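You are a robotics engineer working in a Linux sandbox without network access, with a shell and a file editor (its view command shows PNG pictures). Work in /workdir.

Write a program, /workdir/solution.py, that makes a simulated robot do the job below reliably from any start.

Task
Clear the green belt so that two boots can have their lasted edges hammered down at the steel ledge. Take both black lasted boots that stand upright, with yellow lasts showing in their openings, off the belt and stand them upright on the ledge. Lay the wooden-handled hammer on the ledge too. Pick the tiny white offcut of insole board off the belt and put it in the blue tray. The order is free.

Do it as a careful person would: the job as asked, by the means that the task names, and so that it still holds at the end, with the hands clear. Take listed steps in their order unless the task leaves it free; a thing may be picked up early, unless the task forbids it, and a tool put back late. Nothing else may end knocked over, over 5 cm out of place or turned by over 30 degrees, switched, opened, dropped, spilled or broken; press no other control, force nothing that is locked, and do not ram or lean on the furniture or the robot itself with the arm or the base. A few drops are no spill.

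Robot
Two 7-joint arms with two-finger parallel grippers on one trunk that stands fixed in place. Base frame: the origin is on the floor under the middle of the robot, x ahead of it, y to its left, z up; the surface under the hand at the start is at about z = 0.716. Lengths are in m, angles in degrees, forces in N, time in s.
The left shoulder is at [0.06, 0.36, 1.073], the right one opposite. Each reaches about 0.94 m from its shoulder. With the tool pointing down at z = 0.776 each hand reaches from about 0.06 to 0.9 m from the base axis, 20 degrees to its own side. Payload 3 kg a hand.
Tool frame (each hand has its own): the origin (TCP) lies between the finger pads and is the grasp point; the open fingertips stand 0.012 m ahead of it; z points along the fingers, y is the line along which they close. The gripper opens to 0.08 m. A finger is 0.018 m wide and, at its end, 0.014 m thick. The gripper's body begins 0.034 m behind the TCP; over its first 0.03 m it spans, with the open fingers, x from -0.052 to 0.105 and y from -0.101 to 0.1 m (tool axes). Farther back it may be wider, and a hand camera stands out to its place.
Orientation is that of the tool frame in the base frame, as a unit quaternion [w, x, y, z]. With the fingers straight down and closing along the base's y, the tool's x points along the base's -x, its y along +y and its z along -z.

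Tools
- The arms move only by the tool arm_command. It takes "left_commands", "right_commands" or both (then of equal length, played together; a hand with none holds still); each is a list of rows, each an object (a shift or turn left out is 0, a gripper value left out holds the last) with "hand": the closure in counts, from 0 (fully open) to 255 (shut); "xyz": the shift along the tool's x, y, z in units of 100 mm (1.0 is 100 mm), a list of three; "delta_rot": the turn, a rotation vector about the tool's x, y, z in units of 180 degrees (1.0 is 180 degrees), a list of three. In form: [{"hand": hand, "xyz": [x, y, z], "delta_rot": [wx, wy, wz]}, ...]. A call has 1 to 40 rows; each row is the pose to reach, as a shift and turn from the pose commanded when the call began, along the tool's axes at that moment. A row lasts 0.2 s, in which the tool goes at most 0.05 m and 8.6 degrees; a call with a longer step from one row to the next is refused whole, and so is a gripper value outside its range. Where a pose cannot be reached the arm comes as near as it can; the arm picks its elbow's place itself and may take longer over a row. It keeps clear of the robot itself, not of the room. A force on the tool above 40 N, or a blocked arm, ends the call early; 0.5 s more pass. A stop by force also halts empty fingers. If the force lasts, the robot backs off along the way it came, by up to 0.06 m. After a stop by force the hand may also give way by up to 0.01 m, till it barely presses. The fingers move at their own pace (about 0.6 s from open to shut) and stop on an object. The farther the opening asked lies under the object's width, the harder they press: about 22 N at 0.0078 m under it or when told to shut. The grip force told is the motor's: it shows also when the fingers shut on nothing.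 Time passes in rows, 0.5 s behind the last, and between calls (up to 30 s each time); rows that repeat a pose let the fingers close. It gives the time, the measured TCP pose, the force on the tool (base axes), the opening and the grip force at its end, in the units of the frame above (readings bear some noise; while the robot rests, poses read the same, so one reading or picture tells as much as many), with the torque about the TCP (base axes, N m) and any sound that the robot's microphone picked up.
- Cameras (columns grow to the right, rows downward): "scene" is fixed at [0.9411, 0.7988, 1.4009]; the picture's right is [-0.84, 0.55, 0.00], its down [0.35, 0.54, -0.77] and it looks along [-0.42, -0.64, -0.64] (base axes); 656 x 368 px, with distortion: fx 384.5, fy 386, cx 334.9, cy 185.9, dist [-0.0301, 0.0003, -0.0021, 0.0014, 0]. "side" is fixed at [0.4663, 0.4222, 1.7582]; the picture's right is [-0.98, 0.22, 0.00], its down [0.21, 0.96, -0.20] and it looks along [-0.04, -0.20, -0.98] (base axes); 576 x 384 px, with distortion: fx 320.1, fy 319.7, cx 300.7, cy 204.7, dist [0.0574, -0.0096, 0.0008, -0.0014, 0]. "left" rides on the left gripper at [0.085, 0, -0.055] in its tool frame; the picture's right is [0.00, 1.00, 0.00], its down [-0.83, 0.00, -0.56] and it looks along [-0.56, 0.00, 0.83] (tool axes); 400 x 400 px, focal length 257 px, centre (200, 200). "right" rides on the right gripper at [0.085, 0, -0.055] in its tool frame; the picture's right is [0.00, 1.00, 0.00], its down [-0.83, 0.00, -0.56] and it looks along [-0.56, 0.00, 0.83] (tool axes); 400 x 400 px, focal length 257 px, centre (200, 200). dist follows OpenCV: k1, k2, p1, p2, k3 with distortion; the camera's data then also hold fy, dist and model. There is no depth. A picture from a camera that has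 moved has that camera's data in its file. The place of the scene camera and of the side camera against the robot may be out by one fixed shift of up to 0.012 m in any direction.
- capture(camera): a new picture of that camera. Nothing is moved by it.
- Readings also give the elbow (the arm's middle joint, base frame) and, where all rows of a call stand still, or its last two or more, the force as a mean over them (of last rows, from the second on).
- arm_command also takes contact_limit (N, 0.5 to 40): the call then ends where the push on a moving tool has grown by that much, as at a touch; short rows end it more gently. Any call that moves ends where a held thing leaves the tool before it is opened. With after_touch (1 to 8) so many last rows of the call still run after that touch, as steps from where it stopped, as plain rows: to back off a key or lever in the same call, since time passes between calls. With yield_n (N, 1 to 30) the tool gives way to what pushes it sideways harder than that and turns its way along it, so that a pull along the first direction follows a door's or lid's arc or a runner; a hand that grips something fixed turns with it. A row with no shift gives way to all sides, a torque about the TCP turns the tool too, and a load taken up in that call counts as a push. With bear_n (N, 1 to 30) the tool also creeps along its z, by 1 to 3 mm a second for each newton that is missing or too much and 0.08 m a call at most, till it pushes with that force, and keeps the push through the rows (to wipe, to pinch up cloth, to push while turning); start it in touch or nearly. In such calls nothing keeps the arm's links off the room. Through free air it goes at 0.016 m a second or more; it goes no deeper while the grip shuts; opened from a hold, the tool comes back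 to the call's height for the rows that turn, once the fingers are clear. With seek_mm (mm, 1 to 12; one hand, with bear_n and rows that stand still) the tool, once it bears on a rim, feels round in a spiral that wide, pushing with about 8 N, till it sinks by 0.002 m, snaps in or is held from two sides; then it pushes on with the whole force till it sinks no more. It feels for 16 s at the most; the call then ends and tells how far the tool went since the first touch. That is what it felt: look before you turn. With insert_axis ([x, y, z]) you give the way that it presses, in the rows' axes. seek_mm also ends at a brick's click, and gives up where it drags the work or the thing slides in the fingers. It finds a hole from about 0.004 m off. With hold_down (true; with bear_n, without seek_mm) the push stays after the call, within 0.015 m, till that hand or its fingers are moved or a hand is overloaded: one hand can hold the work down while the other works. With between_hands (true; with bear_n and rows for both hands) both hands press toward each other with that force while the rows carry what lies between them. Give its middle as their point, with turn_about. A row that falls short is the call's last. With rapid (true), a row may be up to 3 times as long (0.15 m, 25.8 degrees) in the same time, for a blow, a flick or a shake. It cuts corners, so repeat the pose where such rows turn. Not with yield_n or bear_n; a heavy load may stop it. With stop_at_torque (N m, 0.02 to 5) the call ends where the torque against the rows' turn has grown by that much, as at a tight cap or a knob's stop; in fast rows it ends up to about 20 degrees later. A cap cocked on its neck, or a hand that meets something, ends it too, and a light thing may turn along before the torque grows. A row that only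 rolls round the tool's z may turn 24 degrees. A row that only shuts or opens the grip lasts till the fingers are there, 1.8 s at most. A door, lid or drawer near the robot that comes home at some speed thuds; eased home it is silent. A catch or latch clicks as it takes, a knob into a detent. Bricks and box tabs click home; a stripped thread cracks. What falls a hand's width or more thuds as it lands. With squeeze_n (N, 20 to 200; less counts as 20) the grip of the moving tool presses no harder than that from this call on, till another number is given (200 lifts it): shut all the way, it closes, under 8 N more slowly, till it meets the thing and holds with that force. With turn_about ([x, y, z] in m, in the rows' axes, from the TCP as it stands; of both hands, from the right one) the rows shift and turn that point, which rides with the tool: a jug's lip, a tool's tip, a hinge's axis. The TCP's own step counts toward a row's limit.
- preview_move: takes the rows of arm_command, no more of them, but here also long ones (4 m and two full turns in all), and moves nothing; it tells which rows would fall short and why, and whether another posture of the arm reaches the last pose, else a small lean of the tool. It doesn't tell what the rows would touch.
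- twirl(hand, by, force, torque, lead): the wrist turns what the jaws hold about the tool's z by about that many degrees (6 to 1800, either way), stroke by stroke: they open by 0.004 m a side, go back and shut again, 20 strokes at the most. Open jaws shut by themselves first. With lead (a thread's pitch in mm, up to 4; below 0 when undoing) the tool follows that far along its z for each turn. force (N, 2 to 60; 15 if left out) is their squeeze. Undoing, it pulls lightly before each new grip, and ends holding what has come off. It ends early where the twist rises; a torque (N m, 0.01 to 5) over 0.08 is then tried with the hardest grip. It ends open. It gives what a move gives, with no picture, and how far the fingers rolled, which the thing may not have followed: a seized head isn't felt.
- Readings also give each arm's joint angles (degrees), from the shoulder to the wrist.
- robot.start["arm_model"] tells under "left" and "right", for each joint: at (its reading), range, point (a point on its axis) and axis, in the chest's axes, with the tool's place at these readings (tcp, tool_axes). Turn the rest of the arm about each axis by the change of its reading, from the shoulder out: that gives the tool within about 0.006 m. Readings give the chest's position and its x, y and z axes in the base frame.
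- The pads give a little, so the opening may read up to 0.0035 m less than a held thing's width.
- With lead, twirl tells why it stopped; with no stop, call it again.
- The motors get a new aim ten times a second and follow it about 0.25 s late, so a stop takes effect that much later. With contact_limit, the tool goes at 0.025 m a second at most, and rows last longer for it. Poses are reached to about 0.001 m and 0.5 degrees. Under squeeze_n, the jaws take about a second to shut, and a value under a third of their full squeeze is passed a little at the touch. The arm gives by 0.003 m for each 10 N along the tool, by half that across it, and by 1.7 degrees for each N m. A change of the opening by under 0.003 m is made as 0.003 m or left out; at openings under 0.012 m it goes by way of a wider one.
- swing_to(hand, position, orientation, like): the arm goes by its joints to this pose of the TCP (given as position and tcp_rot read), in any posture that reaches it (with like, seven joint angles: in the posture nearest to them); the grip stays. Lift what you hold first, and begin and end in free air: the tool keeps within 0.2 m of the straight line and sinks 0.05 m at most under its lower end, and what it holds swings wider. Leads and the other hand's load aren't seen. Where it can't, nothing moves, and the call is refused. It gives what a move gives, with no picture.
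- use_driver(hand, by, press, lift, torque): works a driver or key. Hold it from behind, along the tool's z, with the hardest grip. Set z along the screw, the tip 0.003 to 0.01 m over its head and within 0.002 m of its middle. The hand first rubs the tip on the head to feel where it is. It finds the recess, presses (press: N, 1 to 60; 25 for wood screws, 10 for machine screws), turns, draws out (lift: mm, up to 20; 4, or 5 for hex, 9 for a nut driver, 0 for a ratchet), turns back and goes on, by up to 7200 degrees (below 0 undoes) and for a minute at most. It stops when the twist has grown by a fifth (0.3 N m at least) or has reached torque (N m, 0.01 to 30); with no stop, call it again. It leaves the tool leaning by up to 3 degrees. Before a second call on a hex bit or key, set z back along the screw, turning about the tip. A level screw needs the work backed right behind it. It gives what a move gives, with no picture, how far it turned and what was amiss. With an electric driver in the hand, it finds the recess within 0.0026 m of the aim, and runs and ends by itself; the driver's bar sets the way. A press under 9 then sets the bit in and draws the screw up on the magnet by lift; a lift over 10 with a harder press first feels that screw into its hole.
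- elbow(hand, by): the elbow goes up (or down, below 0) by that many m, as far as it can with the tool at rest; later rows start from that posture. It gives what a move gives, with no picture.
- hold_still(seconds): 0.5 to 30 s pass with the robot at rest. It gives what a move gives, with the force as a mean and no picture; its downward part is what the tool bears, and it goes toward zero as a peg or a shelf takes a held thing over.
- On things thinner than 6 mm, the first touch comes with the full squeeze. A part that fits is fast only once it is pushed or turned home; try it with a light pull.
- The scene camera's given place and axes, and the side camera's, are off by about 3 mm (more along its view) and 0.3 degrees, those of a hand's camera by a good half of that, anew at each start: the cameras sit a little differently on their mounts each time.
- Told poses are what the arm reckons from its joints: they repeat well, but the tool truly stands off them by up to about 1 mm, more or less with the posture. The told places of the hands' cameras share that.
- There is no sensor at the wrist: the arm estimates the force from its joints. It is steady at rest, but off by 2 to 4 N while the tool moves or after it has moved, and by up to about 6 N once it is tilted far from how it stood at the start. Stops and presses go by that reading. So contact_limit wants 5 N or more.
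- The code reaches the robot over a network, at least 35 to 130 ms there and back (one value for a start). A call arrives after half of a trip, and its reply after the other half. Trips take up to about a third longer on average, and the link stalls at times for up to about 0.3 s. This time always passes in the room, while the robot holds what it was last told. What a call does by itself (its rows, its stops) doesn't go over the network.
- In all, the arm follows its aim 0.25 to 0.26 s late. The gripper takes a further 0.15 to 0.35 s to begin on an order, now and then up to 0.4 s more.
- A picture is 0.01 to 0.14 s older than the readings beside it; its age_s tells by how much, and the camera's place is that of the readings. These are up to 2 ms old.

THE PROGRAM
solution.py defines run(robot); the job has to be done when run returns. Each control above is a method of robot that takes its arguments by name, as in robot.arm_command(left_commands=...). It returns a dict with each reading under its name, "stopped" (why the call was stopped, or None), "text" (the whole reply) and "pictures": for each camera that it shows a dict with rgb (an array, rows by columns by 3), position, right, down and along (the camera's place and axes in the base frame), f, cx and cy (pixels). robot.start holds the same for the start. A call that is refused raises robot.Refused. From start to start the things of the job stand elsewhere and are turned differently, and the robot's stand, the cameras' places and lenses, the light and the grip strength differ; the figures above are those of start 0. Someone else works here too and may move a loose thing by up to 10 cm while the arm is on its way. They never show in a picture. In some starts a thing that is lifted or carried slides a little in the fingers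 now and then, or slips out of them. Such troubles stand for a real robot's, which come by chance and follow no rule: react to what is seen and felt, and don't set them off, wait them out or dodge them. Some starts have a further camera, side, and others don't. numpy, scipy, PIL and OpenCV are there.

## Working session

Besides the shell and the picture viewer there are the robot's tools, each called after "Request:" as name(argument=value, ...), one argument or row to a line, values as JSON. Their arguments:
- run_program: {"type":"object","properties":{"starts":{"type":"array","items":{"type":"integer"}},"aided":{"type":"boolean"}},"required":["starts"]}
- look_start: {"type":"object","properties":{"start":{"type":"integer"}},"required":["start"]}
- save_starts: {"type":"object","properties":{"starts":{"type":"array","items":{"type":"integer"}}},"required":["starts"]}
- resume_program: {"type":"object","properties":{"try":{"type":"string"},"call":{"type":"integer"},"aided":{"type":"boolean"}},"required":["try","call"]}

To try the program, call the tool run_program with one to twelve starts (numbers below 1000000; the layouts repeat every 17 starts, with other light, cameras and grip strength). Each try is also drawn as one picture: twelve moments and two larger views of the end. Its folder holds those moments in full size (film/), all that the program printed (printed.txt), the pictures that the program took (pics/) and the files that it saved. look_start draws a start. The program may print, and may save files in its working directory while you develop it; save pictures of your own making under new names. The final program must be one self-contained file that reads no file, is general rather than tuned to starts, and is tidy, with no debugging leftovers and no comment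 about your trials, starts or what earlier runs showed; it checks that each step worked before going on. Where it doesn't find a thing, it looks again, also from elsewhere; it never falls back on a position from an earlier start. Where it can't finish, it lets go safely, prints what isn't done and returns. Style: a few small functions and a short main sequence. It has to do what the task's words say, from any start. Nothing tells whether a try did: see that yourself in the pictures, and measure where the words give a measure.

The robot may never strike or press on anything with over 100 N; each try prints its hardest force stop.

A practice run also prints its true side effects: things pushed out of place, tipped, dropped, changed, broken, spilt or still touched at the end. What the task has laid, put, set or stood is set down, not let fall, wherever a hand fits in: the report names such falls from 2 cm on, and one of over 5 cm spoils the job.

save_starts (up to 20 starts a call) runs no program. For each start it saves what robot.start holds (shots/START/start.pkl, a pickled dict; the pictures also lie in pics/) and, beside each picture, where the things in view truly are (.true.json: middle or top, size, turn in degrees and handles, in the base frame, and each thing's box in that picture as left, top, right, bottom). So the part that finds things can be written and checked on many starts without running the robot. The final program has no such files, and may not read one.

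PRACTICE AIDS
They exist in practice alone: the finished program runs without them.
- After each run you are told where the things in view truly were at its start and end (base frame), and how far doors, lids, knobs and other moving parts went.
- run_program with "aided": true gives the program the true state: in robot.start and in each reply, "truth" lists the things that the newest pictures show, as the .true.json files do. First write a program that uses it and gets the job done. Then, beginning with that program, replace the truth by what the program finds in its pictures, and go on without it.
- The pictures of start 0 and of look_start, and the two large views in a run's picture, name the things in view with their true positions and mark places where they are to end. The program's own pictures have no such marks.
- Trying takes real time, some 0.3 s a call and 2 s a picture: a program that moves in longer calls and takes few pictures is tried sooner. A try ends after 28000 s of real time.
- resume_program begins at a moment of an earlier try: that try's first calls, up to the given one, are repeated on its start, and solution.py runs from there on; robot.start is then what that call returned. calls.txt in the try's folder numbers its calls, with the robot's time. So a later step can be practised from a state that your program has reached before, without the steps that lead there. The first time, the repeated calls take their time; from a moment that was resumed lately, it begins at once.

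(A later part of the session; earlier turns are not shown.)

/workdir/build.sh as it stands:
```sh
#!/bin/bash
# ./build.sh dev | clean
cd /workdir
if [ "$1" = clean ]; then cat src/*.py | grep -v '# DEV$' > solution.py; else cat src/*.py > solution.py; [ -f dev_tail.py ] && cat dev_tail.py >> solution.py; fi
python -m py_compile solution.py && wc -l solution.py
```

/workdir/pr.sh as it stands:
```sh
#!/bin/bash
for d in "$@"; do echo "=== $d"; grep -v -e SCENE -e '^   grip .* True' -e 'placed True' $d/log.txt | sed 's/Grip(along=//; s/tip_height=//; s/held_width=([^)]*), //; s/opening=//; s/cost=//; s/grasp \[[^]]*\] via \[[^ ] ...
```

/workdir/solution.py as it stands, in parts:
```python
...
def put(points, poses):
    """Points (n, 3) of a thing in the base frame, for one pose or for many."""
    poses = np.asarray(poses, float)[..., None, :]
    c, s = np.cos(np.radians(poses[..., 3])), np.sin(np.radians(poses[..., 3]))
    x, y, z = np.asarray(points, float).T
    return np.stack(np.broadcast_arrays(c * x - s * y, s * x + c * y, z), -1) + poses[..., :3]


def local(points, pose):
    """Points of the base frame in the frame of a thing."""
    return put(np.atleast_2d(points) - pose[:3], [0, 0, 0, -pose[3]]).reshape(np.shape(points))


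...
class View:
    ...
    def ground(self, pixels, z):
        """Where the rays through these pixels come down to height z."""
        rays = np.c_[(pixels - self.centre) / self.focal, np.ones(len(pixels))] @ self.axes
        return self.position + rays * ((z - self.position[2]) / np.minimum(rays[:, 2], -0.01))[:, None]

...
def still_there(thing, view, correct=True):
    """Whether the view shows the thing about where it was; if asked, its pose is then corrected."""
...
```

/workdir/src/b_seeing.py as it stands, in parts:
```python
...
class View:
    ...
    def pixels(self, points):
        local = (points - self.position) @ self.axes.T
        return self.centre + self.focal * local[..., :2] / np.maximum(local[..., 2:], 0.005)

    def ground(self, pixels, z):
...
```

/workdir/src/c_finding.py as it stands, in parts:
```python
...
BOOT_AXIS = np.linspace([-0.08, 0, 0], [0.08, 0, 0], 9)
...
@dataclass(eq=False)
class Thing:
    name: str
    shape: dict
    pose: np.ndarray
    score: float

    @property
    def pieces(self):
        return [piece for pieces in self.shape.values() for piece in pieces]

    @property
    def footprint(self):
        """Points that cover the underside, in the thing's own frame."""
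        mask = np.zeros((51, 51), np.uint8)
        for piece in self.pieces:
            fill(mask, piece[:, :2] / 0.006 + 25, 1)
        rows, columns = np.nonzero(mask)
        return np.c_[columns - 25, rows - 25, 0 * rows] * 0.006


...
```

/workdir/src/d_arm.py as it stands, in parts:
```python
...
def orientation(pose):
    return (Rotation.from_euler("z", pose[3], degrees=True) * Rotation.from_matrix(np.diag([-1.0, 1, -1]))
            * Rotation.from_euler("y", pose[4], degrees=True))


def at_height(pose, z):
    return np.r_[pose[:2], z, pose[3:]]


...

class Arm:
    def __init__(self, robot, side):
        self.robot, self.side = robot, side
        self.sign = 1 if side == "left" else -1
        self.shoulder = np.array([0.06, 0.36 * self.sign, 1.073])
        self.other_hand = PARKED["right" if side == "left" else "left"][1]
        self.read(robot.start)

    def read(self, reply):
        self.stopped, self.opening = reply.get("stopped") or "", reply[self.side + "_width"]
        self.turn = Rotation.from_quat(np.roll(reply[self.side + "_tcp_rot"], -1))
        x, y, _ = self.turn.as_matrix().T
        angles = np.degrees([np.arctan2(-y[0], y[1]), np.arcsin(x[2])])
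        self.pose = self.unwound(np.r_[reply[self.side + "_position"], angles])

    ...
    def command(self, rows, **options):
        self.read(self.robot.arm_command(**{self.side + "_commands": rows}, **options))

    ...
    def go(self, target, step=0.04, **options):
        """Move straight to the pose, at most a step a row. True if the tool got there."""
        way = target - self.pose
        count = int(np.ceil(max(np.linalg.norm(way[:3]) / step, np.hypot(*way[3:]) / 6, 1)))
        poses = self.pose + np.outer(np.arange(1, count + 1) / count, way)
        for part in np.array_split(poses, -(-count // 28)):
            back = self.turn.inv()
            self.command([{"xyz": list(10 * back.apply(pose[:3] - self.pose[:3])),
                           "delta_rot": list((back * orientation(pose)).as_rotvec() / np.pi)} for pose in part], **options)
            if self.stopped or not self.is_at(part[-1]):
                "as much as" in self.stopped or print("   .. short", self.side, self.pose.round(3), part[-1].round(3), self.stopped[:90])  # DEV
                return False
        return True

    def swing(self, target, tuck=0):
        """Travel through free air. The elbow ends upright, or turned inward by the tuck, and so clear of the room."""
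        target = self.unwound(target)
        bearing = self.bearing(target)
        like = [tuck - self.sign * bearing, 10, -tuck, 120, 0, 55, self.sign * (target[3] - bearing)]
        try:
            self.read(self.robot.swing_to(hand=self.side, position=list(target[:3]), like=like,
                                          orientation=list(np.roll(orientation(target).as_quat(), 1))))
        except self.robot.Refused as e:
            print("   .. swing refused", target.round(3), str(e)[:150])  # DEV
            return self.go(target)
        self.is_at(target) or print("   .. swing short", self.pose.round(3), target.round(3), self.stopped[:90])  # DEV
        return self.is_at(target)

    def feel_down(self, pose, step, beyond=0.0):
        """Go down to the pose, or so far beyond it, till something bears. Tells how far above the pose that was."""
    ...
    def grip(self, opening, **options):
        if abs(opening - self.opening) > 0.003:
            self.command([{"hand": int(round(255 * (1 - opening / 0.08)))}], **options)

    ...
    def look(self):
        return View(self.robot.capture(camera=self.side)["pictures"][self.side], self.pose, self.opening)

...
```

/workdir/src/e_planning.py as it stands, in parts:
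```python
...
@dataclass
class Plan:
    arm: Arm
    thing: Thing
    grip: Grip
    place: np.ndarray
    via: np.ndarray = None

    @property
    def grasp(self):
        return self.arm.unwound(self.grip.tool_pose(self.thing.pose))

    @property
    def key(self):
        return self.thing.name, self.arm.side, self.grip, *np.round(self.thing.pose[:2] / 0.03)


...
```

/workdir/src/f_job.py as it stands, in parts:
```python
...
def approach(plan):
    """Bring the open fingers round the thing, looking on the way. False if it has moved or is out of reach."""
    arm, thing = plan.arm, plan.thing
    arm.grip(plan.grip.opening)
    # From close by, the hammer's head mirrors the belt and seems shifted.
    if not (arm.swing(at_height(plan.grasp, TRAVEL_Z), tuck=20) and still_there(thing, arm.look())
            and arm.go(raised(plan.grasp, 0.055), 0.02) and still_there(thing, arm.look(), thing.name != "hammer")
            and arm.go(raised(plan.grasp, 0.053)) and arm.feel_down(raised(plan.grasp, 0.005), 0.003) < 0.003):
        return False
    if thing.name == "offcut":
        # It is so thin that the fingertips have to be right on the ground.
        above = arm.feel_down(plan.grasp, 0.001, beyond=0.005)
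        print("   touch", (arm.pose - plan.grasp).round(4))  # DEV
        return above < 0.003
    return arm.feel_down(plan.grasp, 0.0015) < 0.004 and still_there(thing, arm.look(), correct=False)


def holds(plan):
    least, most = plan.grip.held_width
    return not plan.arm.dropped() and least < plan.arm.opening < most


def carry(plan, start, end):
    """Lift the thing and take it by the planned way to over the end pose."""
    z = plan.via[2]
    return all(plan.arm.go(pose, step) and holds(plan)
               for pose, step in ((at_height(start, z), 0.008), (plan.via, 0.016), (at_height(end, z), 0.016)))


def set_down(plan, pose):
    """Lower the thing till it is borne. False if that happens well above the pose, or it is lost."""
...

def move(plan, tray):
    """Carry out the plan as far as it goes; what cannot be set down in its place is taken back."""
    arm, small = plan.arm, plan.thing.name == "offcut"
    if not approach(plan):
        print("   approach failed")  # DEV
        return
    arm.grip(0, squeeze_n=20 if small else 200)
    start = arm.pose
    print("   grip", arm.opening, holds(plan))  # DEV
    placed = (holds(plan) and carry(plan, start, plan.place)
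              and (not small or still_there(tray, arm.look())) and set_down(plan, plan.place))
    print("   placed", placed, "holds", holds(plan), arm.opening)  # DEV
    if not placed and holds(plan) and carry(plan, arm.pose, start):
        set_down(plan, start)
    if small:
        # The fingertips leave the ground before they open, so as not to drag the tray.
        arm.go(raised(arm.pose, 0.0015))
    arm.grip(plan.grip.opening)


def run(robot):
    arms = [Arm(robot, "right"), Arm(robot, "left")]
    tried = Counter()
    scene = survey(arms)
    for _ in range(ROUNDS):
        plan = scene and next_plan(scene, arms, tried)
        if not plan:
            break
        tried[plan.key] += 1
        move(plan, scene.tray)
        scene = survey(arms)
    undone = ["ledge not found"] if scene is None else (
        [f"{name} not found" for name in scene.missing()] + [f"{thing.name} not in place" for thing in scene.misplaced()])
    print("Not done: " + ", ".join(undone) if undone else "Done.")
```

View /workdir/v/syn1.png

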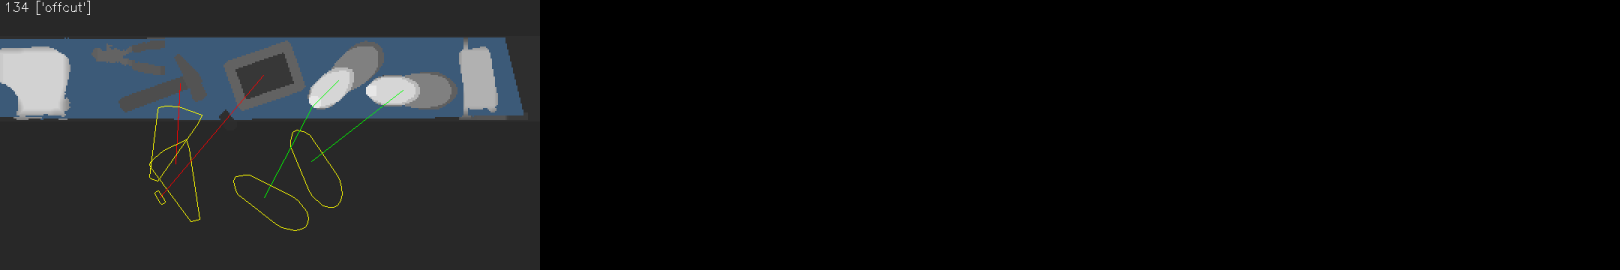

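Request:
run_program(
  starts=[50,34,46,41],
  aided=true,
)

```text
start 50: the program ran to its end; ended at 269 s after 139 calls; force stops 0; side effects: none; picture: runs/020_start50/film.png
truly, at the start (base frame, m): insole offcut middle [0.687, -0.074, 0.717], turned 94.0 degrees; scrap tray middle [0.437, 0.273, 0.737], turned 15.0 degrees; shoe hammer middle [0.794, 0.092, 0.729], turned -172.0 degrees; steel ledge top [0.407, 0.15, 0.72], turned 0.0 degrees; lasted boot middle [0.678, 0.258, 0.779], turned 12.0 degrees; lasted boot middle [0.645, 0.557, 0.779], turned 103.0 degrees; lasting pincers middle [0.354, -0.086, 0.728], turned -97.0 degrees; green pincer handle middle [0.33, -0.076, 0.728], turned to 12.9 degrees (shut 0.0, open 32.0); outer heel margin of the first open boot middle [0.346, -0.33, 0.79], turned to 72.0 degrees (shut 0.0, open 125.0); half-lasted boot middle [0.43, -0.381, 0.755], turned -89.0 degrees; outer ball margin of the first open boot middle [0.347, -0.403, 0.799], turned to 72.0 degrees (shut 0.0, open 125.0)
truly, at the end (base frame, m): insole offcut middle [0.435, 0.277, 0.725], turned 100.0 degrees; scrap tray middle [0.437, 0.273, 0.737], turned 15.0 degrees; shoe hammer middle [0.416, 0.053, 0.733], turned 120.0 degrees; steel ledge top [0.407, 0.15, 0.72], turned 0.0 degrees; lasted boot middle [0.383, 0.489, 0.783], turned -70.0 degrees; lasted boot middle [0.449, 0.661, 0.783], turned 90.0 degrees; outer ball margin of the first open boot middle [0.347, -0.403, 0.799], turned to 72.0 degrees (shut 0.0, open 125.0); outer heel margin of the first open boot middle [0.346, -0.33, 0.79], turned to 72.0 degrees (shut 0.0, open 125.0); half-lasted boot middle [0.43, -0.381, 0.755], turned -89.0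 degrees
truly, parts that move: green pincer handle turns from 0 (shut) to 32 (open) degrees: 12.9 at the start, 12.9 to 12.9 on the way, 12.9 at the end; outer heel margin of the first open boot turns from 0 (shut) to 125 (open) degrees: 72 at the start, 72 to 72 on the way, 72 at the end; outer ball margin of the first open boot turns from 0 (shut) to 125 (open) degrees: 72 at the start, 72 to 72 on the way, 72 at the end; inner heel margin of the first open boot turns from 0 (shut) to 125 (open) degrees: 72 at the start, 72 to 72 on the way, 72 at the end
      ~ boot [0.678, 0.258, 0.779] 12.0 0
      ~ boot [0.645, 0.557, 0.779] 103.0 0
['Done.'] t 268.7 elbow y max 0.4361 j4 max 164.2

start 34: the program ran to its end; ended at 256 s after 138 calls; force stops 0; side effects: none; picture: runs/020_start34/film.png
truly, at the start (base frame, m): insole offcut middle [0.769, 0.194, 0.717], turned -152.0 degrees; scrap tray middle [0.415, 0.109, 0.737], turned 90.0 degrees; shoe hammer middle [0.717, -0.022, 0.729], turned 105.0 degrees; steel ledge top [0.407, 0.15, 0.72], turned 0.0 degrees; lasted boot middle [0.613, 0.288, 0.779], turned 162.0 degrees; lasted boot middle [0.578, 0.507, 0.779], turned 101.0 degrees; line lamp switch middle [0.117, 0.536, 1.2], turned to 12.0 degrees (shut -12.0, open 12.0); lasting pincers middle [0.354, -0.086, 0.728], turned -97.0 degrees; flask cap middle [0.252, 0.522, 0.636], turned 0.0 degrees; green pincer handle middle [0.33, -0.076, 0.728], turned to 12.9 degrees (shut 0.0, open 32.0)
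truly, at the end (base frame, m): insole offcut middle [0.414, 0.109, 0.725], turned -160.0 degrees; scrap tray middle [0.415, 0.109, 0.737], turned 90.0 degrees; shoe hammer middle [0.406, 0.255, 0.733], turned 150.0 degrees; steel ledge top [0.407, 0.15, 0.72], turned 0.0 degrees; lasted boot middle [0.411, 0.47, 0.783], turned 131.0 degrees; lasted boot middle [0.415, 0.651, 0.783], turned 120.0 degrees; outer ball margin of the first open boot middle [0.347, -0.403, 0.799], turned to 72.0 degrees (shut 0.0, open 125.0); outer heel margin of the first open boot middle [0.346, -0.33, 0.79], turned to 72.0 degrees (shut 0.0, open 125.0); half-lasted boot middle [0.43, -0.381, 0.755], turned -89.0 degrees; line lamp switch middle [0.117, 0.536, 1.2], turned to 12.0 degrees (shut -12.0, open 12.0); inner heel margin of the first open boot middle [0.341, -0.335, 0.73], turned to 72.0 degrees (shut 0.0, open 125.0)
truly, parts that move: line lamp switch turns from -12 (shut) to 12 (open) degrees: 12 at the start, 12 to 12 on the way, 12 at the end; green pincer handle turns from 0 (shut) to 32 (open) degrees: 12.9 at the start, 12.9 to 12.9 on the way, 12.9 at the end; outer heel margin of the first open boot turns from 0 (shut) to 125 (open) degrees: 72 at the start, 72 to 72 on the way, 72 at the end; outer ball margin of the first open boot turns from 0 (shut) to 125 (open) degrees: 72 at the start, 72 to 72 on the way, 72 at the end; inner heel margin of the first open boot turns from 0 (shut) to 125 (open) degrees: 72 at the start, 72 to 72 on the way, 72 at the end
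      ~ boot [0.613, 0.288, 0.779] 162.0 0
      ~ boot [0.578, 0.507, 0.779] 101.0 0
['Done.'] t 255.5 elbow y max 0.4331 j4 max 157.6

start 46: the program ran to its end; ended at 342 s after 195 calls; force stops 0; side effects: none; picture: runs/020_start46/film.png
truly, at the start (base frame, m): insole offcut middle [0.608, 0.127, 0.717], turned -32.0 degrees; scrap tray middle [0.307, 0.276, 0.737], turned 0.0 degrees; shoe hammer middle [0.657, 0.008, 0.729], turned -176.0 degrees; steel ledge top [0.357, 0.15, 0.72], turned 0.0 degrees; lasted boot middle [0.555, 0.274, 0.78], turned -143.0 degrees; lasted boot middle [0.568, 0.506, 0.779], turned -57.0 degrees; lasting pincers middle [0.304, -0.086, 0.728], turned -97.0 degrees; green pincer handle middle [0.28, -0.076, 0.728], turned to 12.9 degrees (shut 0.0, open 32.0); line lamp switch middle [0.067, 0.536, 1.2], turned to 12.0 degrees (shut -12.0, open 12.0); flask cap middle [0.202, 0.522, 0.636], turned 0.0 degrees
truly, at the end (base frame, m): insole offcut middle [0.306, 0.278, 0.725], turned -40.0 degrees; scrap tray middle [0.307, 0.277, 0.737], turned 0.0 degrees; shoe hammer middle [0.368, 0.051, 0.733], turned 120.0 degrees; steel ledge top [0.357, 0.15, 0.72], turned 0.0 degrees; lasted boot middle [0.372, 0.64, 0.783], turned 120.0 degrees; lasted boot middle [0.358, 0.482, 0.783], turned -49.0 degrees; outer ball margin of the first open boot middle [0.297, -0.403, 0.799], turned to 72.0 degrees (shut 0.0, open 125.0); half-lasted boot middle [0.38, -0.381, 0.755], turned -89.0 degrees; outer heel margin of the first open boot middle [0.296, -0.33, 0.79], turned to 72.0 degrees (shut 0.0, open 125.0); line lamp switch middle [0.067, 0.536, 1.2], turned to 12.0 degrees (shut -12.0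, open 12.0)
truly, parts that move: green pincer handle turns from 0 (shut) to 32 (open) degrees: 12.9 at the start, 12.9 to 12.9 on the way, 12.9 at the end; line lamp switch turns from -12 (shut) to 12 (open) degrees: 12 at the start, 12 to 12 on the way, 12 at the end; outer heel margin of the first open boot turns from 0 (shut) to 125 (open) degrees: 72 at the start, 72 to 72 on the way, 72 at the end; outer ball margin of the first open boot turns from 0 (shut) to 125 (open) degrees: 72 at the start, 72 to 72 on the way, 72 at the end
      ~ boot [0.555, 0.274, 0.78] -143.0 1
      ~ boot [0.568, 0.506, 0.779] -57.0 0
['Done.'] t 341.7 elbow y max 0.4301 j4 max 164.9

start 41: the program ran to its end; ended at 251 s after 137 calls; force stops 0; side effects: none; picture: runs/020_start41/film.png
truly, at the start (base frame, m): insole offcut middle [0.525, 0.138, 0.717], turned -78.0 degrees; scrap tray middle [0.373, 0.217, 0.737], turned 141.0 degrees; shoe hammer middle [0.73, 0.015, 0.729], turned -171.0 degrees; steel ledge top [0.357, 0.2, 0.72], turned 0.0 degrees; lasted boot middle [0.664, 0.361, 0.779], turned 10.0 degrees; lasted boot middle [0.594, 0.548, 0.779], turned 134.0 degrees; lasting pincers middle [0.304, -0.036, 0.728], turned -97.0 degrees; line lamp switch middle [0.067, 0.586, 1.2], turned to 12.0 degrees (shut -12.0, open 12.0); green pincer handle middle [0.28, -0.026, 0.728], turned to 12.9 degrees (shut 0.0, open 32.0); outer heel margin of the first open boot middle [0.296, -0.28, 0.79], turned to 72.0 degrees (shut 0.0, open 125.0); half-lasted boot middle [0.38, -0.331, 0.755], turned -89.0 degrees
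truly, at the end (base frame, m): insole offcut middle [0.373, 0.214, 0.725], turned -80.0 degrees; scrap tray middle [0.373, 0.217, 0.737], turned 142.0 degrees; shoe hammer middle [0.4, -0.075, 0.733], turned -99.0 degrees; steel ledge top [0.357, 0.2, 0.72], turned 0.0 degrees; lasted boot middle [0.358, 0.499, 0.783], turned 130.0 degrees; lasted boot middle [0.368, 0.666, 0.783], turned 120.0 degrees; outer ball margin of the first open boot middle [0.297, -0.353, 0.799], turned to 72.0 degrees (shut 0.0, open 125.0); half-lasted boot middle [0.38, -0.331, 0.755], turned -89.0 degrees; outer heel margin of the first open boot middle [0.296, -0.28, 0.79], turned to 72.0 degrees (shut 0.0, open 125.0); line lamp switch middle [0.067, 0.586, 1.2], turned to 12.0 degrees (shut -12.0, open 12.0)
truly, parts that move: line lamp switch turns from -12 (shut) to 12 (open) degrees: 12 at the start, 12 to 12 on the way, 12 at the end; green pincer handle turns from 0 (shut) to 32 (open) degrees: 12.9 at the start, 12.9 to 12.9 on the way, 12.9 at the end; outer heel margin of the first open boot turns from 0 (shut) to 125 (open) degrees: 72 at the start, 72 to 72 on the way, 72 at the end; outer ball margin of the first open boot turns from 0 (shut) to 125 (open) degrees: 72 at the start, 72 to 72 on the way, 72 at the end
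      ~ boot [0.664, 0.361, 0.779] 10.0 0
      ~ boot [0.594, 0.548, 0.779] 134.0 0
['Done.'] t 251.1 elbow y max 0.437 j4 max 164.0
```

```bash
cd /workdir && python t_post.py runs/020_* && ./pr.sh runs/020_*
```

```text
020_start34 [0 0] 0.043 worst stand 0.043 [0.426 0.629 0.814] [ -19.   16.  -15.  145.   12.   20. -104.]
020_start41 [-0.05  0.05] 0.094 worst stand 0.041 [0.379 0.645 0.96 ] [-10. -12. -30. 149. -24.  43. -82.]
020_start46 [-0.05  0.  ] 0.055 worst stand 0.042 [0.38  0.629 0.871] [-13.   1. -27. 153. -22.  26. -80.]
020_start50 [0 0] 0.042 worst stand 0.042 [0.449 0.634 0.812] [ -19.   18.  -14.  141.   12.   21. -134.]
=== runs/020_start34
PLAN 4.0 ('boot', 'left', -0.022, 0.08, turn=180, 0.08, 0, pitch=0)) [ 0.573 0.507 0.716 100.89 ] via z[0.85 -79.11 0. ] place [ 0.427 0.629 0.812 -60. 0. ]
 set [-0.0007 -0.0005 0.0022 0.0981 0.1414]
 ~ boot [0.415, 0.651, 0.783] 120.0 0
PLAN 4.4 ('boot', 'left', -0.022, 0.08, turn=180, 0.08, 0, pitch=10)) [ 0.61 0.289 0.716 161.4 ] via z[0.851 -18.6 10. ] place [ 0.422 0.455 0.813 -50. 10. ]
 set [ 0.0004 -0.0002 0.0004 -0.1053 -0.2031]
 ~ boot [0.411, 0.47, 0.783] 131.0 0
PLAN 14.1 ('hammer', 'right', 0.052, 0.0035, turn=0, 0.05, 0, pitch=0)) [ 0.728 -0.021 0.716 105.543] via z[0.8 105.543 0. ] place [ 0.363 0.29 0.735 150. 0. ]
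 set [ 0. 0.0001 0.0001 0.0929 -0.1107]
 ~ shoe hammer [0.406, 0.255, 0.733] 150.0 3
PLAN 2.9 ('offcut', 'left', 0, 0, turn=0, 0.032, 0.0, pitch=0)) [ 0.771 0.193 0.716 -152.266] via z[0.781 -156.133 0. ] place [ 0.415 0.111 0.737 -160. 0. ]
 touch [-0.0001 0.0003 -0.0002 -0.0179 0.138 ]
 ~ insole offcut [0.414, 0.11, 0.769] -160.0 1
 set [-0. -0.0005 -0.0007 0.1486 -0.0927]
 ~ insole offcut [0.414, 0.109, 0.725] -160.0 0
Done.
=== runs/020_start41
PLAN 5.3 ('boot', 'left', -0.022, 0.08, turn=180, 0.08, 0, pitch=10)) [ 0.592 0.547 0.716 133.44 ] via z[0.851 -46.56 10. ] place [ 0.379 0.645 0.813 -60. 10. ]
 set [ 0.0004 -0.0001 0.0006 -0.2454 -0.2238]
 ~ boot [0.368, 0.666, 0.783] 120.0 0
PLAN 5.9 ('boot', 'left', -0.022, 0.08, turn=180, 0.08, 0, pitch=10)) [0.667 0.361 0.716 8.46 ] via z[0.851 -50. 10. ] place [ 0.374 0.479 0.813 -50. 10. ]
 set [-0. -0.0001 -0.0003 -0.2482 -0.2468]
 ~ boot [0.358, 0.499, 0.783] 130.0 0
PLAN 4.1 ('hammer', 'left', 0.052, 0.0035, turn=0, 0.05, 0, pitch=0)) [ 0.731 0.023 0.716 -170.972] via z[0.766 -170.972 0. ] place [ 0.383 -0.131 0.735 -100. 0. ]
 set [-0.0003 -0.0001 -0.0003 0.3447 0.2491]
 ~ shoe hammer [0.4, -0.075, 0.733] -99.0 3
PLAN 3.0 ('offcut', 'right', 0, 0, turn=0, 0.032, 0.0, pitch=0)) [ 0.526 0.137 0.716 102.711] via z[0.781 102.711 0. ] place [ 0.373 0.214 0.737 100. 0. ]
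 touch [ 0. -0. 0.0007 0.1714 0.2142]
 ~ insole offcut [0.374, 0.215, 0.771] -80.0 1
 set [ 0.0003 0.0006 -0.001 -0.1831 -0.1753]
 ~ insole offcut [0.373, 0.214, 0.725] -80.0 0
Done.
=== runs/020_start46
PLAN 5.2 ('boot', 'left', -0.022, 0.08, turn=0, 0.08, 0, pitch=-10)) [ 0.566 0.508 0.716 -56.73 ] via z[0.851 -56.73 -10. ] place [ 0.392 0.634 0.813 90. -10. ]
 .. short left [ 0.551 0.528 0.85 -56.921 -9.951] [ 0.551 0.529 0.851 -56.579 -9.911] stopped in row 6 (left hand): the held thing left the tool; 
 placed False holds False 0.0189
 ~ boot [0.565, 0.505, 0.779] -57.0 0
PLAN 5.3 ('boot', 'left', -0.022, 0.08, turn=180, 0.08, 0, pitch=10)) [ 0.553 0.275 0.716 214.74 ] via z[0.852 -60. 10. ] place [ 0.379 0.629 0.813 -60. 10. ]
 set [ 0.0006 -0. 0.0073 0.1401 -0.0353]
 ~ boot [0.372, 0.64, 0.783] 120.0 0
PLAN 10.3 ('boot', 'left', -0.022, 0.08, turn=0, 0.08, 0, pitch=18)) [ 0.563 0.508 0.716 -56.37 ] via z[0.852 -53.185 18. ] place [ 0.346 0.497 0.814 -50. 18. ]
 set [ 0.0002 0.0005 0.0037 -0.0799 0.0633]
 ~ boot [0.358, 0.482, 0.783] -49.0 0
PLAN 2.3 ('hammer', 'left', 0.052, 0.0035, turn=180, 0.05, 0, pitch=0)) [ 0.658 0.02 0.716 -176.248] via z[3.752 0. ] place [ 0.374 0.073 0.735 -70. 0. ]
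 .. short left [ 0.504 0.04 0.767 -28.851 -0.612] [ 0.374 0.073 0.766 -70. 0. ] stopped in row 7 (left hand): the held thing left the tool; 
 placed False holds False 0.0
 ~ shoe hammer [0.579, 0.006, 0.729] 160.0 3
PLAN 2.1 ('hammer', 'left', 0.052, 0.0035, turn=180, 0.05, 0, pitch=0)) [ 0.583 0.018 0.716 159.662] via z[0.766 -20.338 0. ] place [ 0.35 0.101 0.735 -60. 0. ]
 set [ 0.0003 -0.0001 -0.0001 -0.1002 0.2974]
 ~ shoe hammer [0.368, 0.051, 0.733] 120.0 3
PLAN 3.7 ('offcut', 'right', 0, 0, turn=0, 0.032, 0.0, pitch=0)) [ 0.608 0.129 0.716 147.722] via z[0.781 147.722 0. ] place [ 0.304 0.279 0.737 140. 0. ]
 touch [ 0.0001 -0.0004 0.0007 0.4404 0.0482]
 ~ insole offcut [0.306, 0.277, 0.769] -40.0 0
 set [-0.0005 0.0002 -0.0009 0.2685 -0.1466]
 ~ insole offcut [0.306, 0.278, 0.725] -40.0 0
Done.
=== runs/020_start50
PLAN 4.1 ('boot', 'left', -0.022, 0.08, turn=180, 0.08, 0, pitch=0)) [ 0.645 0.56 0.716 103.77 ] via z[0.85 -76.23 0. ] place [ 0.448 0.634 0.812 -90. 0. ]
 set [ 0.0006 -0.0003 0.0001 -0.1621 0. ]
 ~ boot [0.449, 0.661, 0.783] 90.0 0
PLAN 8.5 ('boot', 'left', -0.022, 0.08, turn=0, 0.08, 0, pitch=10)) [ 0.68 0.262 0.716 370.2 ] via z[0.859 10.2 10. ] place [ 0.376 0.509 0.813 -70. 10. ]
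 set [ 0.0005 0.0001 -0.0007 0.0186 0.3497]
 ~ boot [0.383, 0.489, 0.783] -70.0 0
PLAN 2.5 ('hammer', 'left', 0.052, 0.0035, turn=180, 0.05, 0, pitch=0)) [ 0.796 0.103 0.716 -172.53 ] via z[7.47 0. ] place [ 0.398 0.101 0.735 -60. 0. ]
 set [-0. -0.0003 -0.0006 0.1558 -0.3971]
 ~ shoe hammer [0.416, 0.053, 0.733] 120.0 3
PLAN 3.4 ('offcut', 'left', 0, 0, turn=180, 0.032, 0.0, pitch=0)) [ 0.686 -0.072 0.716 93.834] via z[0.781 -86.166 0. ] place [ 0.437 0.275 0.737 -80. 0. ]
 touch [ 0.0005 -0.0003 0.0015 0.0232 -0.0061]
 ~ insole offcut [0.435, 0.278, 0.771] 100.0 0
 set [-0.0002 -0.0006 -0.0005 0.1395 0.0879]
 ~ insole offcut [0.435, 0.277, 0.725] 100.0 0
Done.
```

```bash
cd /workdir && python - <<'E'
s=open('src/f_job.py').read()
old=s[s.index("    if thing.name == \"offcut\":\n        # It is so thin"):s.index("def holds(plan)")]
new='''    if thing.name == "offcut":
        # It is so thin that the fingertips have to be right on the ground.
        return arm.feel_down(plan.grasp, 0.001, beyond=0.005) < 0.003
    return arm.feel_down(plan.grasp, 0.0015) < 0.004 and still_there(thing, arm.look(), correct=False)


'''
s=s.replace(old,new)
s=s.replace('''def move(plan, tray):''','''def take_back(plan, start):
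    """Set what is still held down where it came from or, if that way is barred, right below."""
    if holds(plan):
        carry(plan, plan.arm.pose, start)
    if holds(plan):
        set_down(plan, at_height(plan.arm.pose, start[2]))


def move(plan, tray):''')
s=s.replace('''    if not placed and holds(plan) and carry(plan, arm.pose, start):
        set_down(plan, start)
''','''    if not placed:
        take_back(plan, start)
''')
s=s.replace('''    undone = ["ledge not found"] if scene is None else (
        [f"{name} not found" for name in scene.missing()] + [f"{thing.name} not in place" for thing in scene.misplaced()])
    print("Not done: " + ", ".join(undone) if undone else "Done.")
''','''    report(scene)
''')
s=s.replace('''def run(robot):''','''def report(scene):
    missing, misplaced = (scene.missing(), scene.misplaced()) if scene else (["ledge"], [])
    undone = [f"{name} not found" for name in missing] + [f"{thing.name} not in place" for thing in misplaced]
    print("Not done: " + ", ".join(undone) if undone else "Done.")


def run(robot):''')
open('src/f_job.py','w').write(s)
s=open('src/d_arm.py').read()
s=s.replace("except self.robot.Refused as e:","except self.robot.Refused:").replace('target.round(3), str(e)[:150])','target.round(3))')
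open('src/d_arm.py','w').write(s)
E
./build.sh clean; awk 'length>120{print NR": "length": "$0}' solution.py; python -m pyflakes solution.py 2>&1 | head; grep -n -i -e dev -e truth -e 'print' -e 'open(' solution.py; python - <<'E'
import json
for t in json.load(open('/workdir/shots/0/pics/000_scene.true.json')) if isinstance(json.load(open('/workdir/shots/0/pics/000_scene.true.json')),list) else json.load(open('/workdir/shots/0/pics/000_scene.true.json')).values():
    print(str(t)[:260])
E
```

```text
798 solution.py
279: 123:     pairs = [pair for pair in combinations(boots, 2) if cdist(*(put(BOOT_AXIS, boot.pose) for boot in pair)).min() > 0.045]
489: 123:                            "delta_rot": list((back * orientation(pose)).as_rotvec() / np.pi)} for pose in part], **options)
638: 121:     return np.array(places), np.array([30 * np.hypot(x, y) + abs(pitch - grip.pitch) / 20 for x, y, _, pitch in options])
python3.13: No module named pyflakes
241:    def footprint(self):
391:        xs = put(thing.footprint, thing.pose)[:, 0]
621:    for points in (thing.footprint[::25], thing.footprint):
627:        nearest = put(thing.footprint, poses)[..., 1].min(axis=-1)
648:    cargo = local(put(plan.thing.footprint[::3], plan.thing.pose), plan.grasp)
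784:    print("Not done: " + ", ".join(undone) if undone else "Done.")
0.0
[{'name': 'insole offcut', 'centre': [0.769, 0.194, 0.717], 'size': [0.036, 0.01, 0.003], 'yaw': -152.0, 'tilt': 0, 'foot_top_z': [0.716, 0.719], 'box': [246, 238, 258, 250]}, {'name': 'scrap tray', 'centre': [0.415, 0.109, 0.737], 'size': [0.17, 0.12, 0.035],
```

```bash
cd /workdir && python - <<'E'
def sub(f,a,b):
    s=open(f).read(); assert s.count(a)==1,(f,a); open(f,'w').write(s.replace(a,b))
sub('src/c_finding.py','''    pairs = [pair for pair in combinations(boots, 2) if cdist(*(put(BOOT_AXIS, boot.pose) for boot in pair)).min() > 0.045]
''','''    pairs = [(one, other) for one, other in combinations(boots, 2)
             if cdist(put(BOOT_AXIS, one.pose), put(BOOT_AXIS, other.pose)).min() > 0.045]
''')
sub('src/d_arm.py','''            self.command([{"xyz": list(10 * back.apply(pose[:3] - self.pose[:3])),
                           "delta_rot": list((back * orientation(pose)).as_rotvec() / np.pi)} for pose in part], **options)
''','''            rows = [{"xyz": list(10 * back.apply(pose[:3] - self.pose[:3])),
                     "delta_rot": list((back * orientation(pose)).as_rotvec() / np.pi)} for pose in part]
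            self.command(rows, **options)
''')
sub('src/e_planning.py','''    return np.array(places), np.array([30 * np.hypot(x, y) + abs(pitch - grip.pitch) / 20 for x, y, _, pitch in options])
''','''    costs = [30 * np.hypot(x, y) + abs(pitch - grip.pitch) / 20 for x, y, _, pitch in options]
    return np.array(places), np.array(costs)
''')
sub('src/b_seeing.py','''        local = (points - self.position) @ self.axes.T
        return self.centre + self.focal * local[..., :2] / np.maximum(local[..., 2:], 0.005)
''','''        rays = (points - self.position) @ self.axes.T
        return self.centre + self.focal * rays[..., :2] / np.maximum(rays[..., 2:], 0.005)
''')
sub('src/d_arm.py','''class Arm:
''','''class Arm:
    """One arm with its gripper and camera, and its latest readings."""

''')
sub('src/c_finding.py','''class Thing:
''','''class Thing:
    """A thing that was found; its shape gives convex pieces for each colour mask."""
''')
sub('src/e_planning.py','''class Plan:
''','''class Plan:
    """Which arm takes a thing and how, the tool pose that sets it down, and a pose on the way there."""
''')
E
./build.sh clean; awk 'length>120{print NR": "length}' solution.py
python - <<'E'
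import ast,collections,json
src=open('/workdir/solution.py').read(); t=ast.parse(src)
used=collections.Counter([n.id for n in ast.walk(t) if isinstance(n,ast.Name) and isinstance(n.ctx,ast.Load)]+[n.attr for n in ast.walk(t) if isinstance(n,ast.Attribute) and isinstance(n.ctx,ast.Load)])
names=[n.name for n in ast.walk(t) if isinstance(n,(ast.FunctionDef,ast.ClassDef))]+[n.id for n in ast.walk(t) if isinstance(n,ast.Name) and isinstance(n.ctx,ast.Store)]+[a.asname or a.name for n in ast.walk(t) if isinstance(n,(ast.Import,ast.ImportFrom)) for a in n.names]+[n.attr for n in ast.walk(t) if isinstance(n,ast.Attribute) and isinstance(n.ctx,ast.Store)]
print('unused',{n for n in names if not used[n]})
print(sorted(((n.end_lineno-n.lineno+1,n.name) for n in ast.walk(t) if isinstance(n,ast.FunctionDef)),reverse=True)[:6])
for v in json.load(open('/workdir/shots/0/pics/000_scene.true.json')).values():
    if isinstance(v,list):
        for x in v:
            if 'ledge' in x['name']: print(x)
E
sed -n 690,805p solution.py
```

```text
805 solution.py
unused {'run', '_', '__init__'}
[(23, 'best_plan'), (19, '__init__'), (16, 'light_patches'), (16, 'ledge_spots'), (15, 'survey'), (15, 'move')]
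{'name': 'steel ledge', 'top': [0.407, 0.15, 0.72], 'size': [0.2, 1.7], 'yaw': 0.0}
def next_plan(scene, arms, tried):
    """The easiest plan for the first kind of thing that can be moved now."""
    for _, things in groupby(scene.misplaced(), key=lambda thing: thing.name):
        cost, plan = min((best_plan(scene, thing, arms, tried) for thing in things), key=lambda option: option[0])
        if np.isfinite(cost):
            return plan
    return None


# ---------------------------------------------------------------- the job

ROUNDS = 20
# Places of the camera (x, y, z, pitch): the usual ones, then more for what these do not show.
LOOKOUTS = [
    {"right": [(0.36, -0.2, 1.22, 15), (0.36, 0.12, 1.22, 15), (0.58, -0.05, 1.17, 5)],
     "left": [(0.56, 0.42, 1.2, 5), (0.36, 0.55, 1.22, 15)]},
    {"right": [(0.66, -0.3, 1.15, 10), (0.48, -0.1, 1.1, 20), (0.62, 0.02, 1.1, 0)],
     "left": [(0.48, 0.25, 1.1, 20), (0.7, 0.2, 1.12, 10), (0.62, 0.6, 1.15, 10)]},
]


def survey(arms):
    """Look over the ledge and the belt, from more places if something is not found."""
    views, scene = [], None
    for lookouts in LOOKOUTS:
        for arm, other in (arms, arms[::-1]):
            other.park()
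            arm.rise()
            views += [arm.look_from(*lookout) for lookout in lookouts[arm.side]]
        edge = find_edge(views)
        scene = None if edge is None else Scene(views, edge)
        if scene and not scene.missing():
            break
    for arm in arms:
        arm.park()
    return scene


def approach(plan):
    """Bring the open fingers round the thing, looking on the way. False if it has moved or is out of reach."""
    arm, thing = plan.arm, plan.thing
    arm.grip(plan.grip.opening)
    # From close by, the hammer's head mirrors the belt and seems shifted.
    if not (arm.swing(at_height(plan.grasp, TRAVEL_Z), tuck=20) and still_there(thing, arm.look())
            and arm.go(raised(plan.grasp, 0.055), 0.02) and still_there(thing, arm.look(), thing.name != "hammer")
            and arm.go(raised(plan.grasp, 0.053)) and arm.feel_down(raised(plan.grasp, 0.005), 0.003) < 0.003):
        return False
    if thing.name == "offcut":
        # It is so thin that the fingertips have to be right on the ground.
        return arm.feel_down(plan.grasp, 0.001, beyond=0.005) < 0.003
    return arm.feel_down(plan.grasp, 0.0015) < 0.004 and still_there(thing, arm.look(), correct=False)


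def holds(plan):
    least, most = plan.grip.held_width
    return not plan.arm.dropped() and least < plan.arm.opening < most


def carry(plan, start, end):
    """Lift the thing and take it by the planned way to over the end pose."""
    z = plan.via[2]
    return all(plan.arm.go(pose, step) and holds(plan)
               for pose, step in ((at_height(start, z), 0.008), (plan.via, 0.016), (at_height(end, z), 0.016)))


def set_down(plan, pose):
    """Lower the thing till it is borne. False if that happens well above the pose, or it is lost."""
    early = plan.arm.feel_down(raised(pose, 0.015), 0.003) > 0.003
    if not early and holds(plan):
        plan.arm.feel_down(pose, 0.0015, beyond=0.008)
    return not early and holds(plan)


def take_back(plan, start):
    """Set what is still held down where it came from or, if that way is barred, right below."""
    if holds(plan):
        carry(plan, plan.arm.pose, start)
    if holds(plan):
        set_down(plan, at_height(plan.arm.pose, start[2]))


def move(plan, tray):
    """Carry out the plan as far as it goes; what cannot be set down in its place is taken back."""
    arm, small = plan.arm, plan.thing.name == "offcut"
    if not approach(plan):
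        return
    arm.grip(0, squeeze_n=20 if small else 200)
    start = arm.pose
    placed = (holds(plan) and carry(plan, start, plan.place)
              and (not small or still_there(tray, arm.look())) and set_down(plan, plan.place))
    if not placed:
        take_back(plan, start)
    if small:
        # The fingertips leave the ground before they open, so as not to drag the tray.
        arm.go(raised(arm.pose, 0.0015))
    arm.grip(plan.grip.opening)


def report(scene):
    missing, misplaced = (scene.missing(), scene.misplaced()) if scene else (["ledge"], [])
    undone = [f"{name} not found" for name in missing] + [f"{thing.name} not in place" for thing in misplaced]
    print("Not done: " + ", ".join(undone) if undone else "Done.")


def run(robot):
    arms = [Arm(robot, "right"), Arm(robot, "left")]
    tried = Counter()
    scene = survey(arms)
    for _ in range(ROUNDS):
        plan = scene and next_plan(scene, arms, tried)
        if not plan:
            break
        tried[plan.key] += 1
        move(plan, scene.tray)
        scene = survey(arms)
    report(scene)
```

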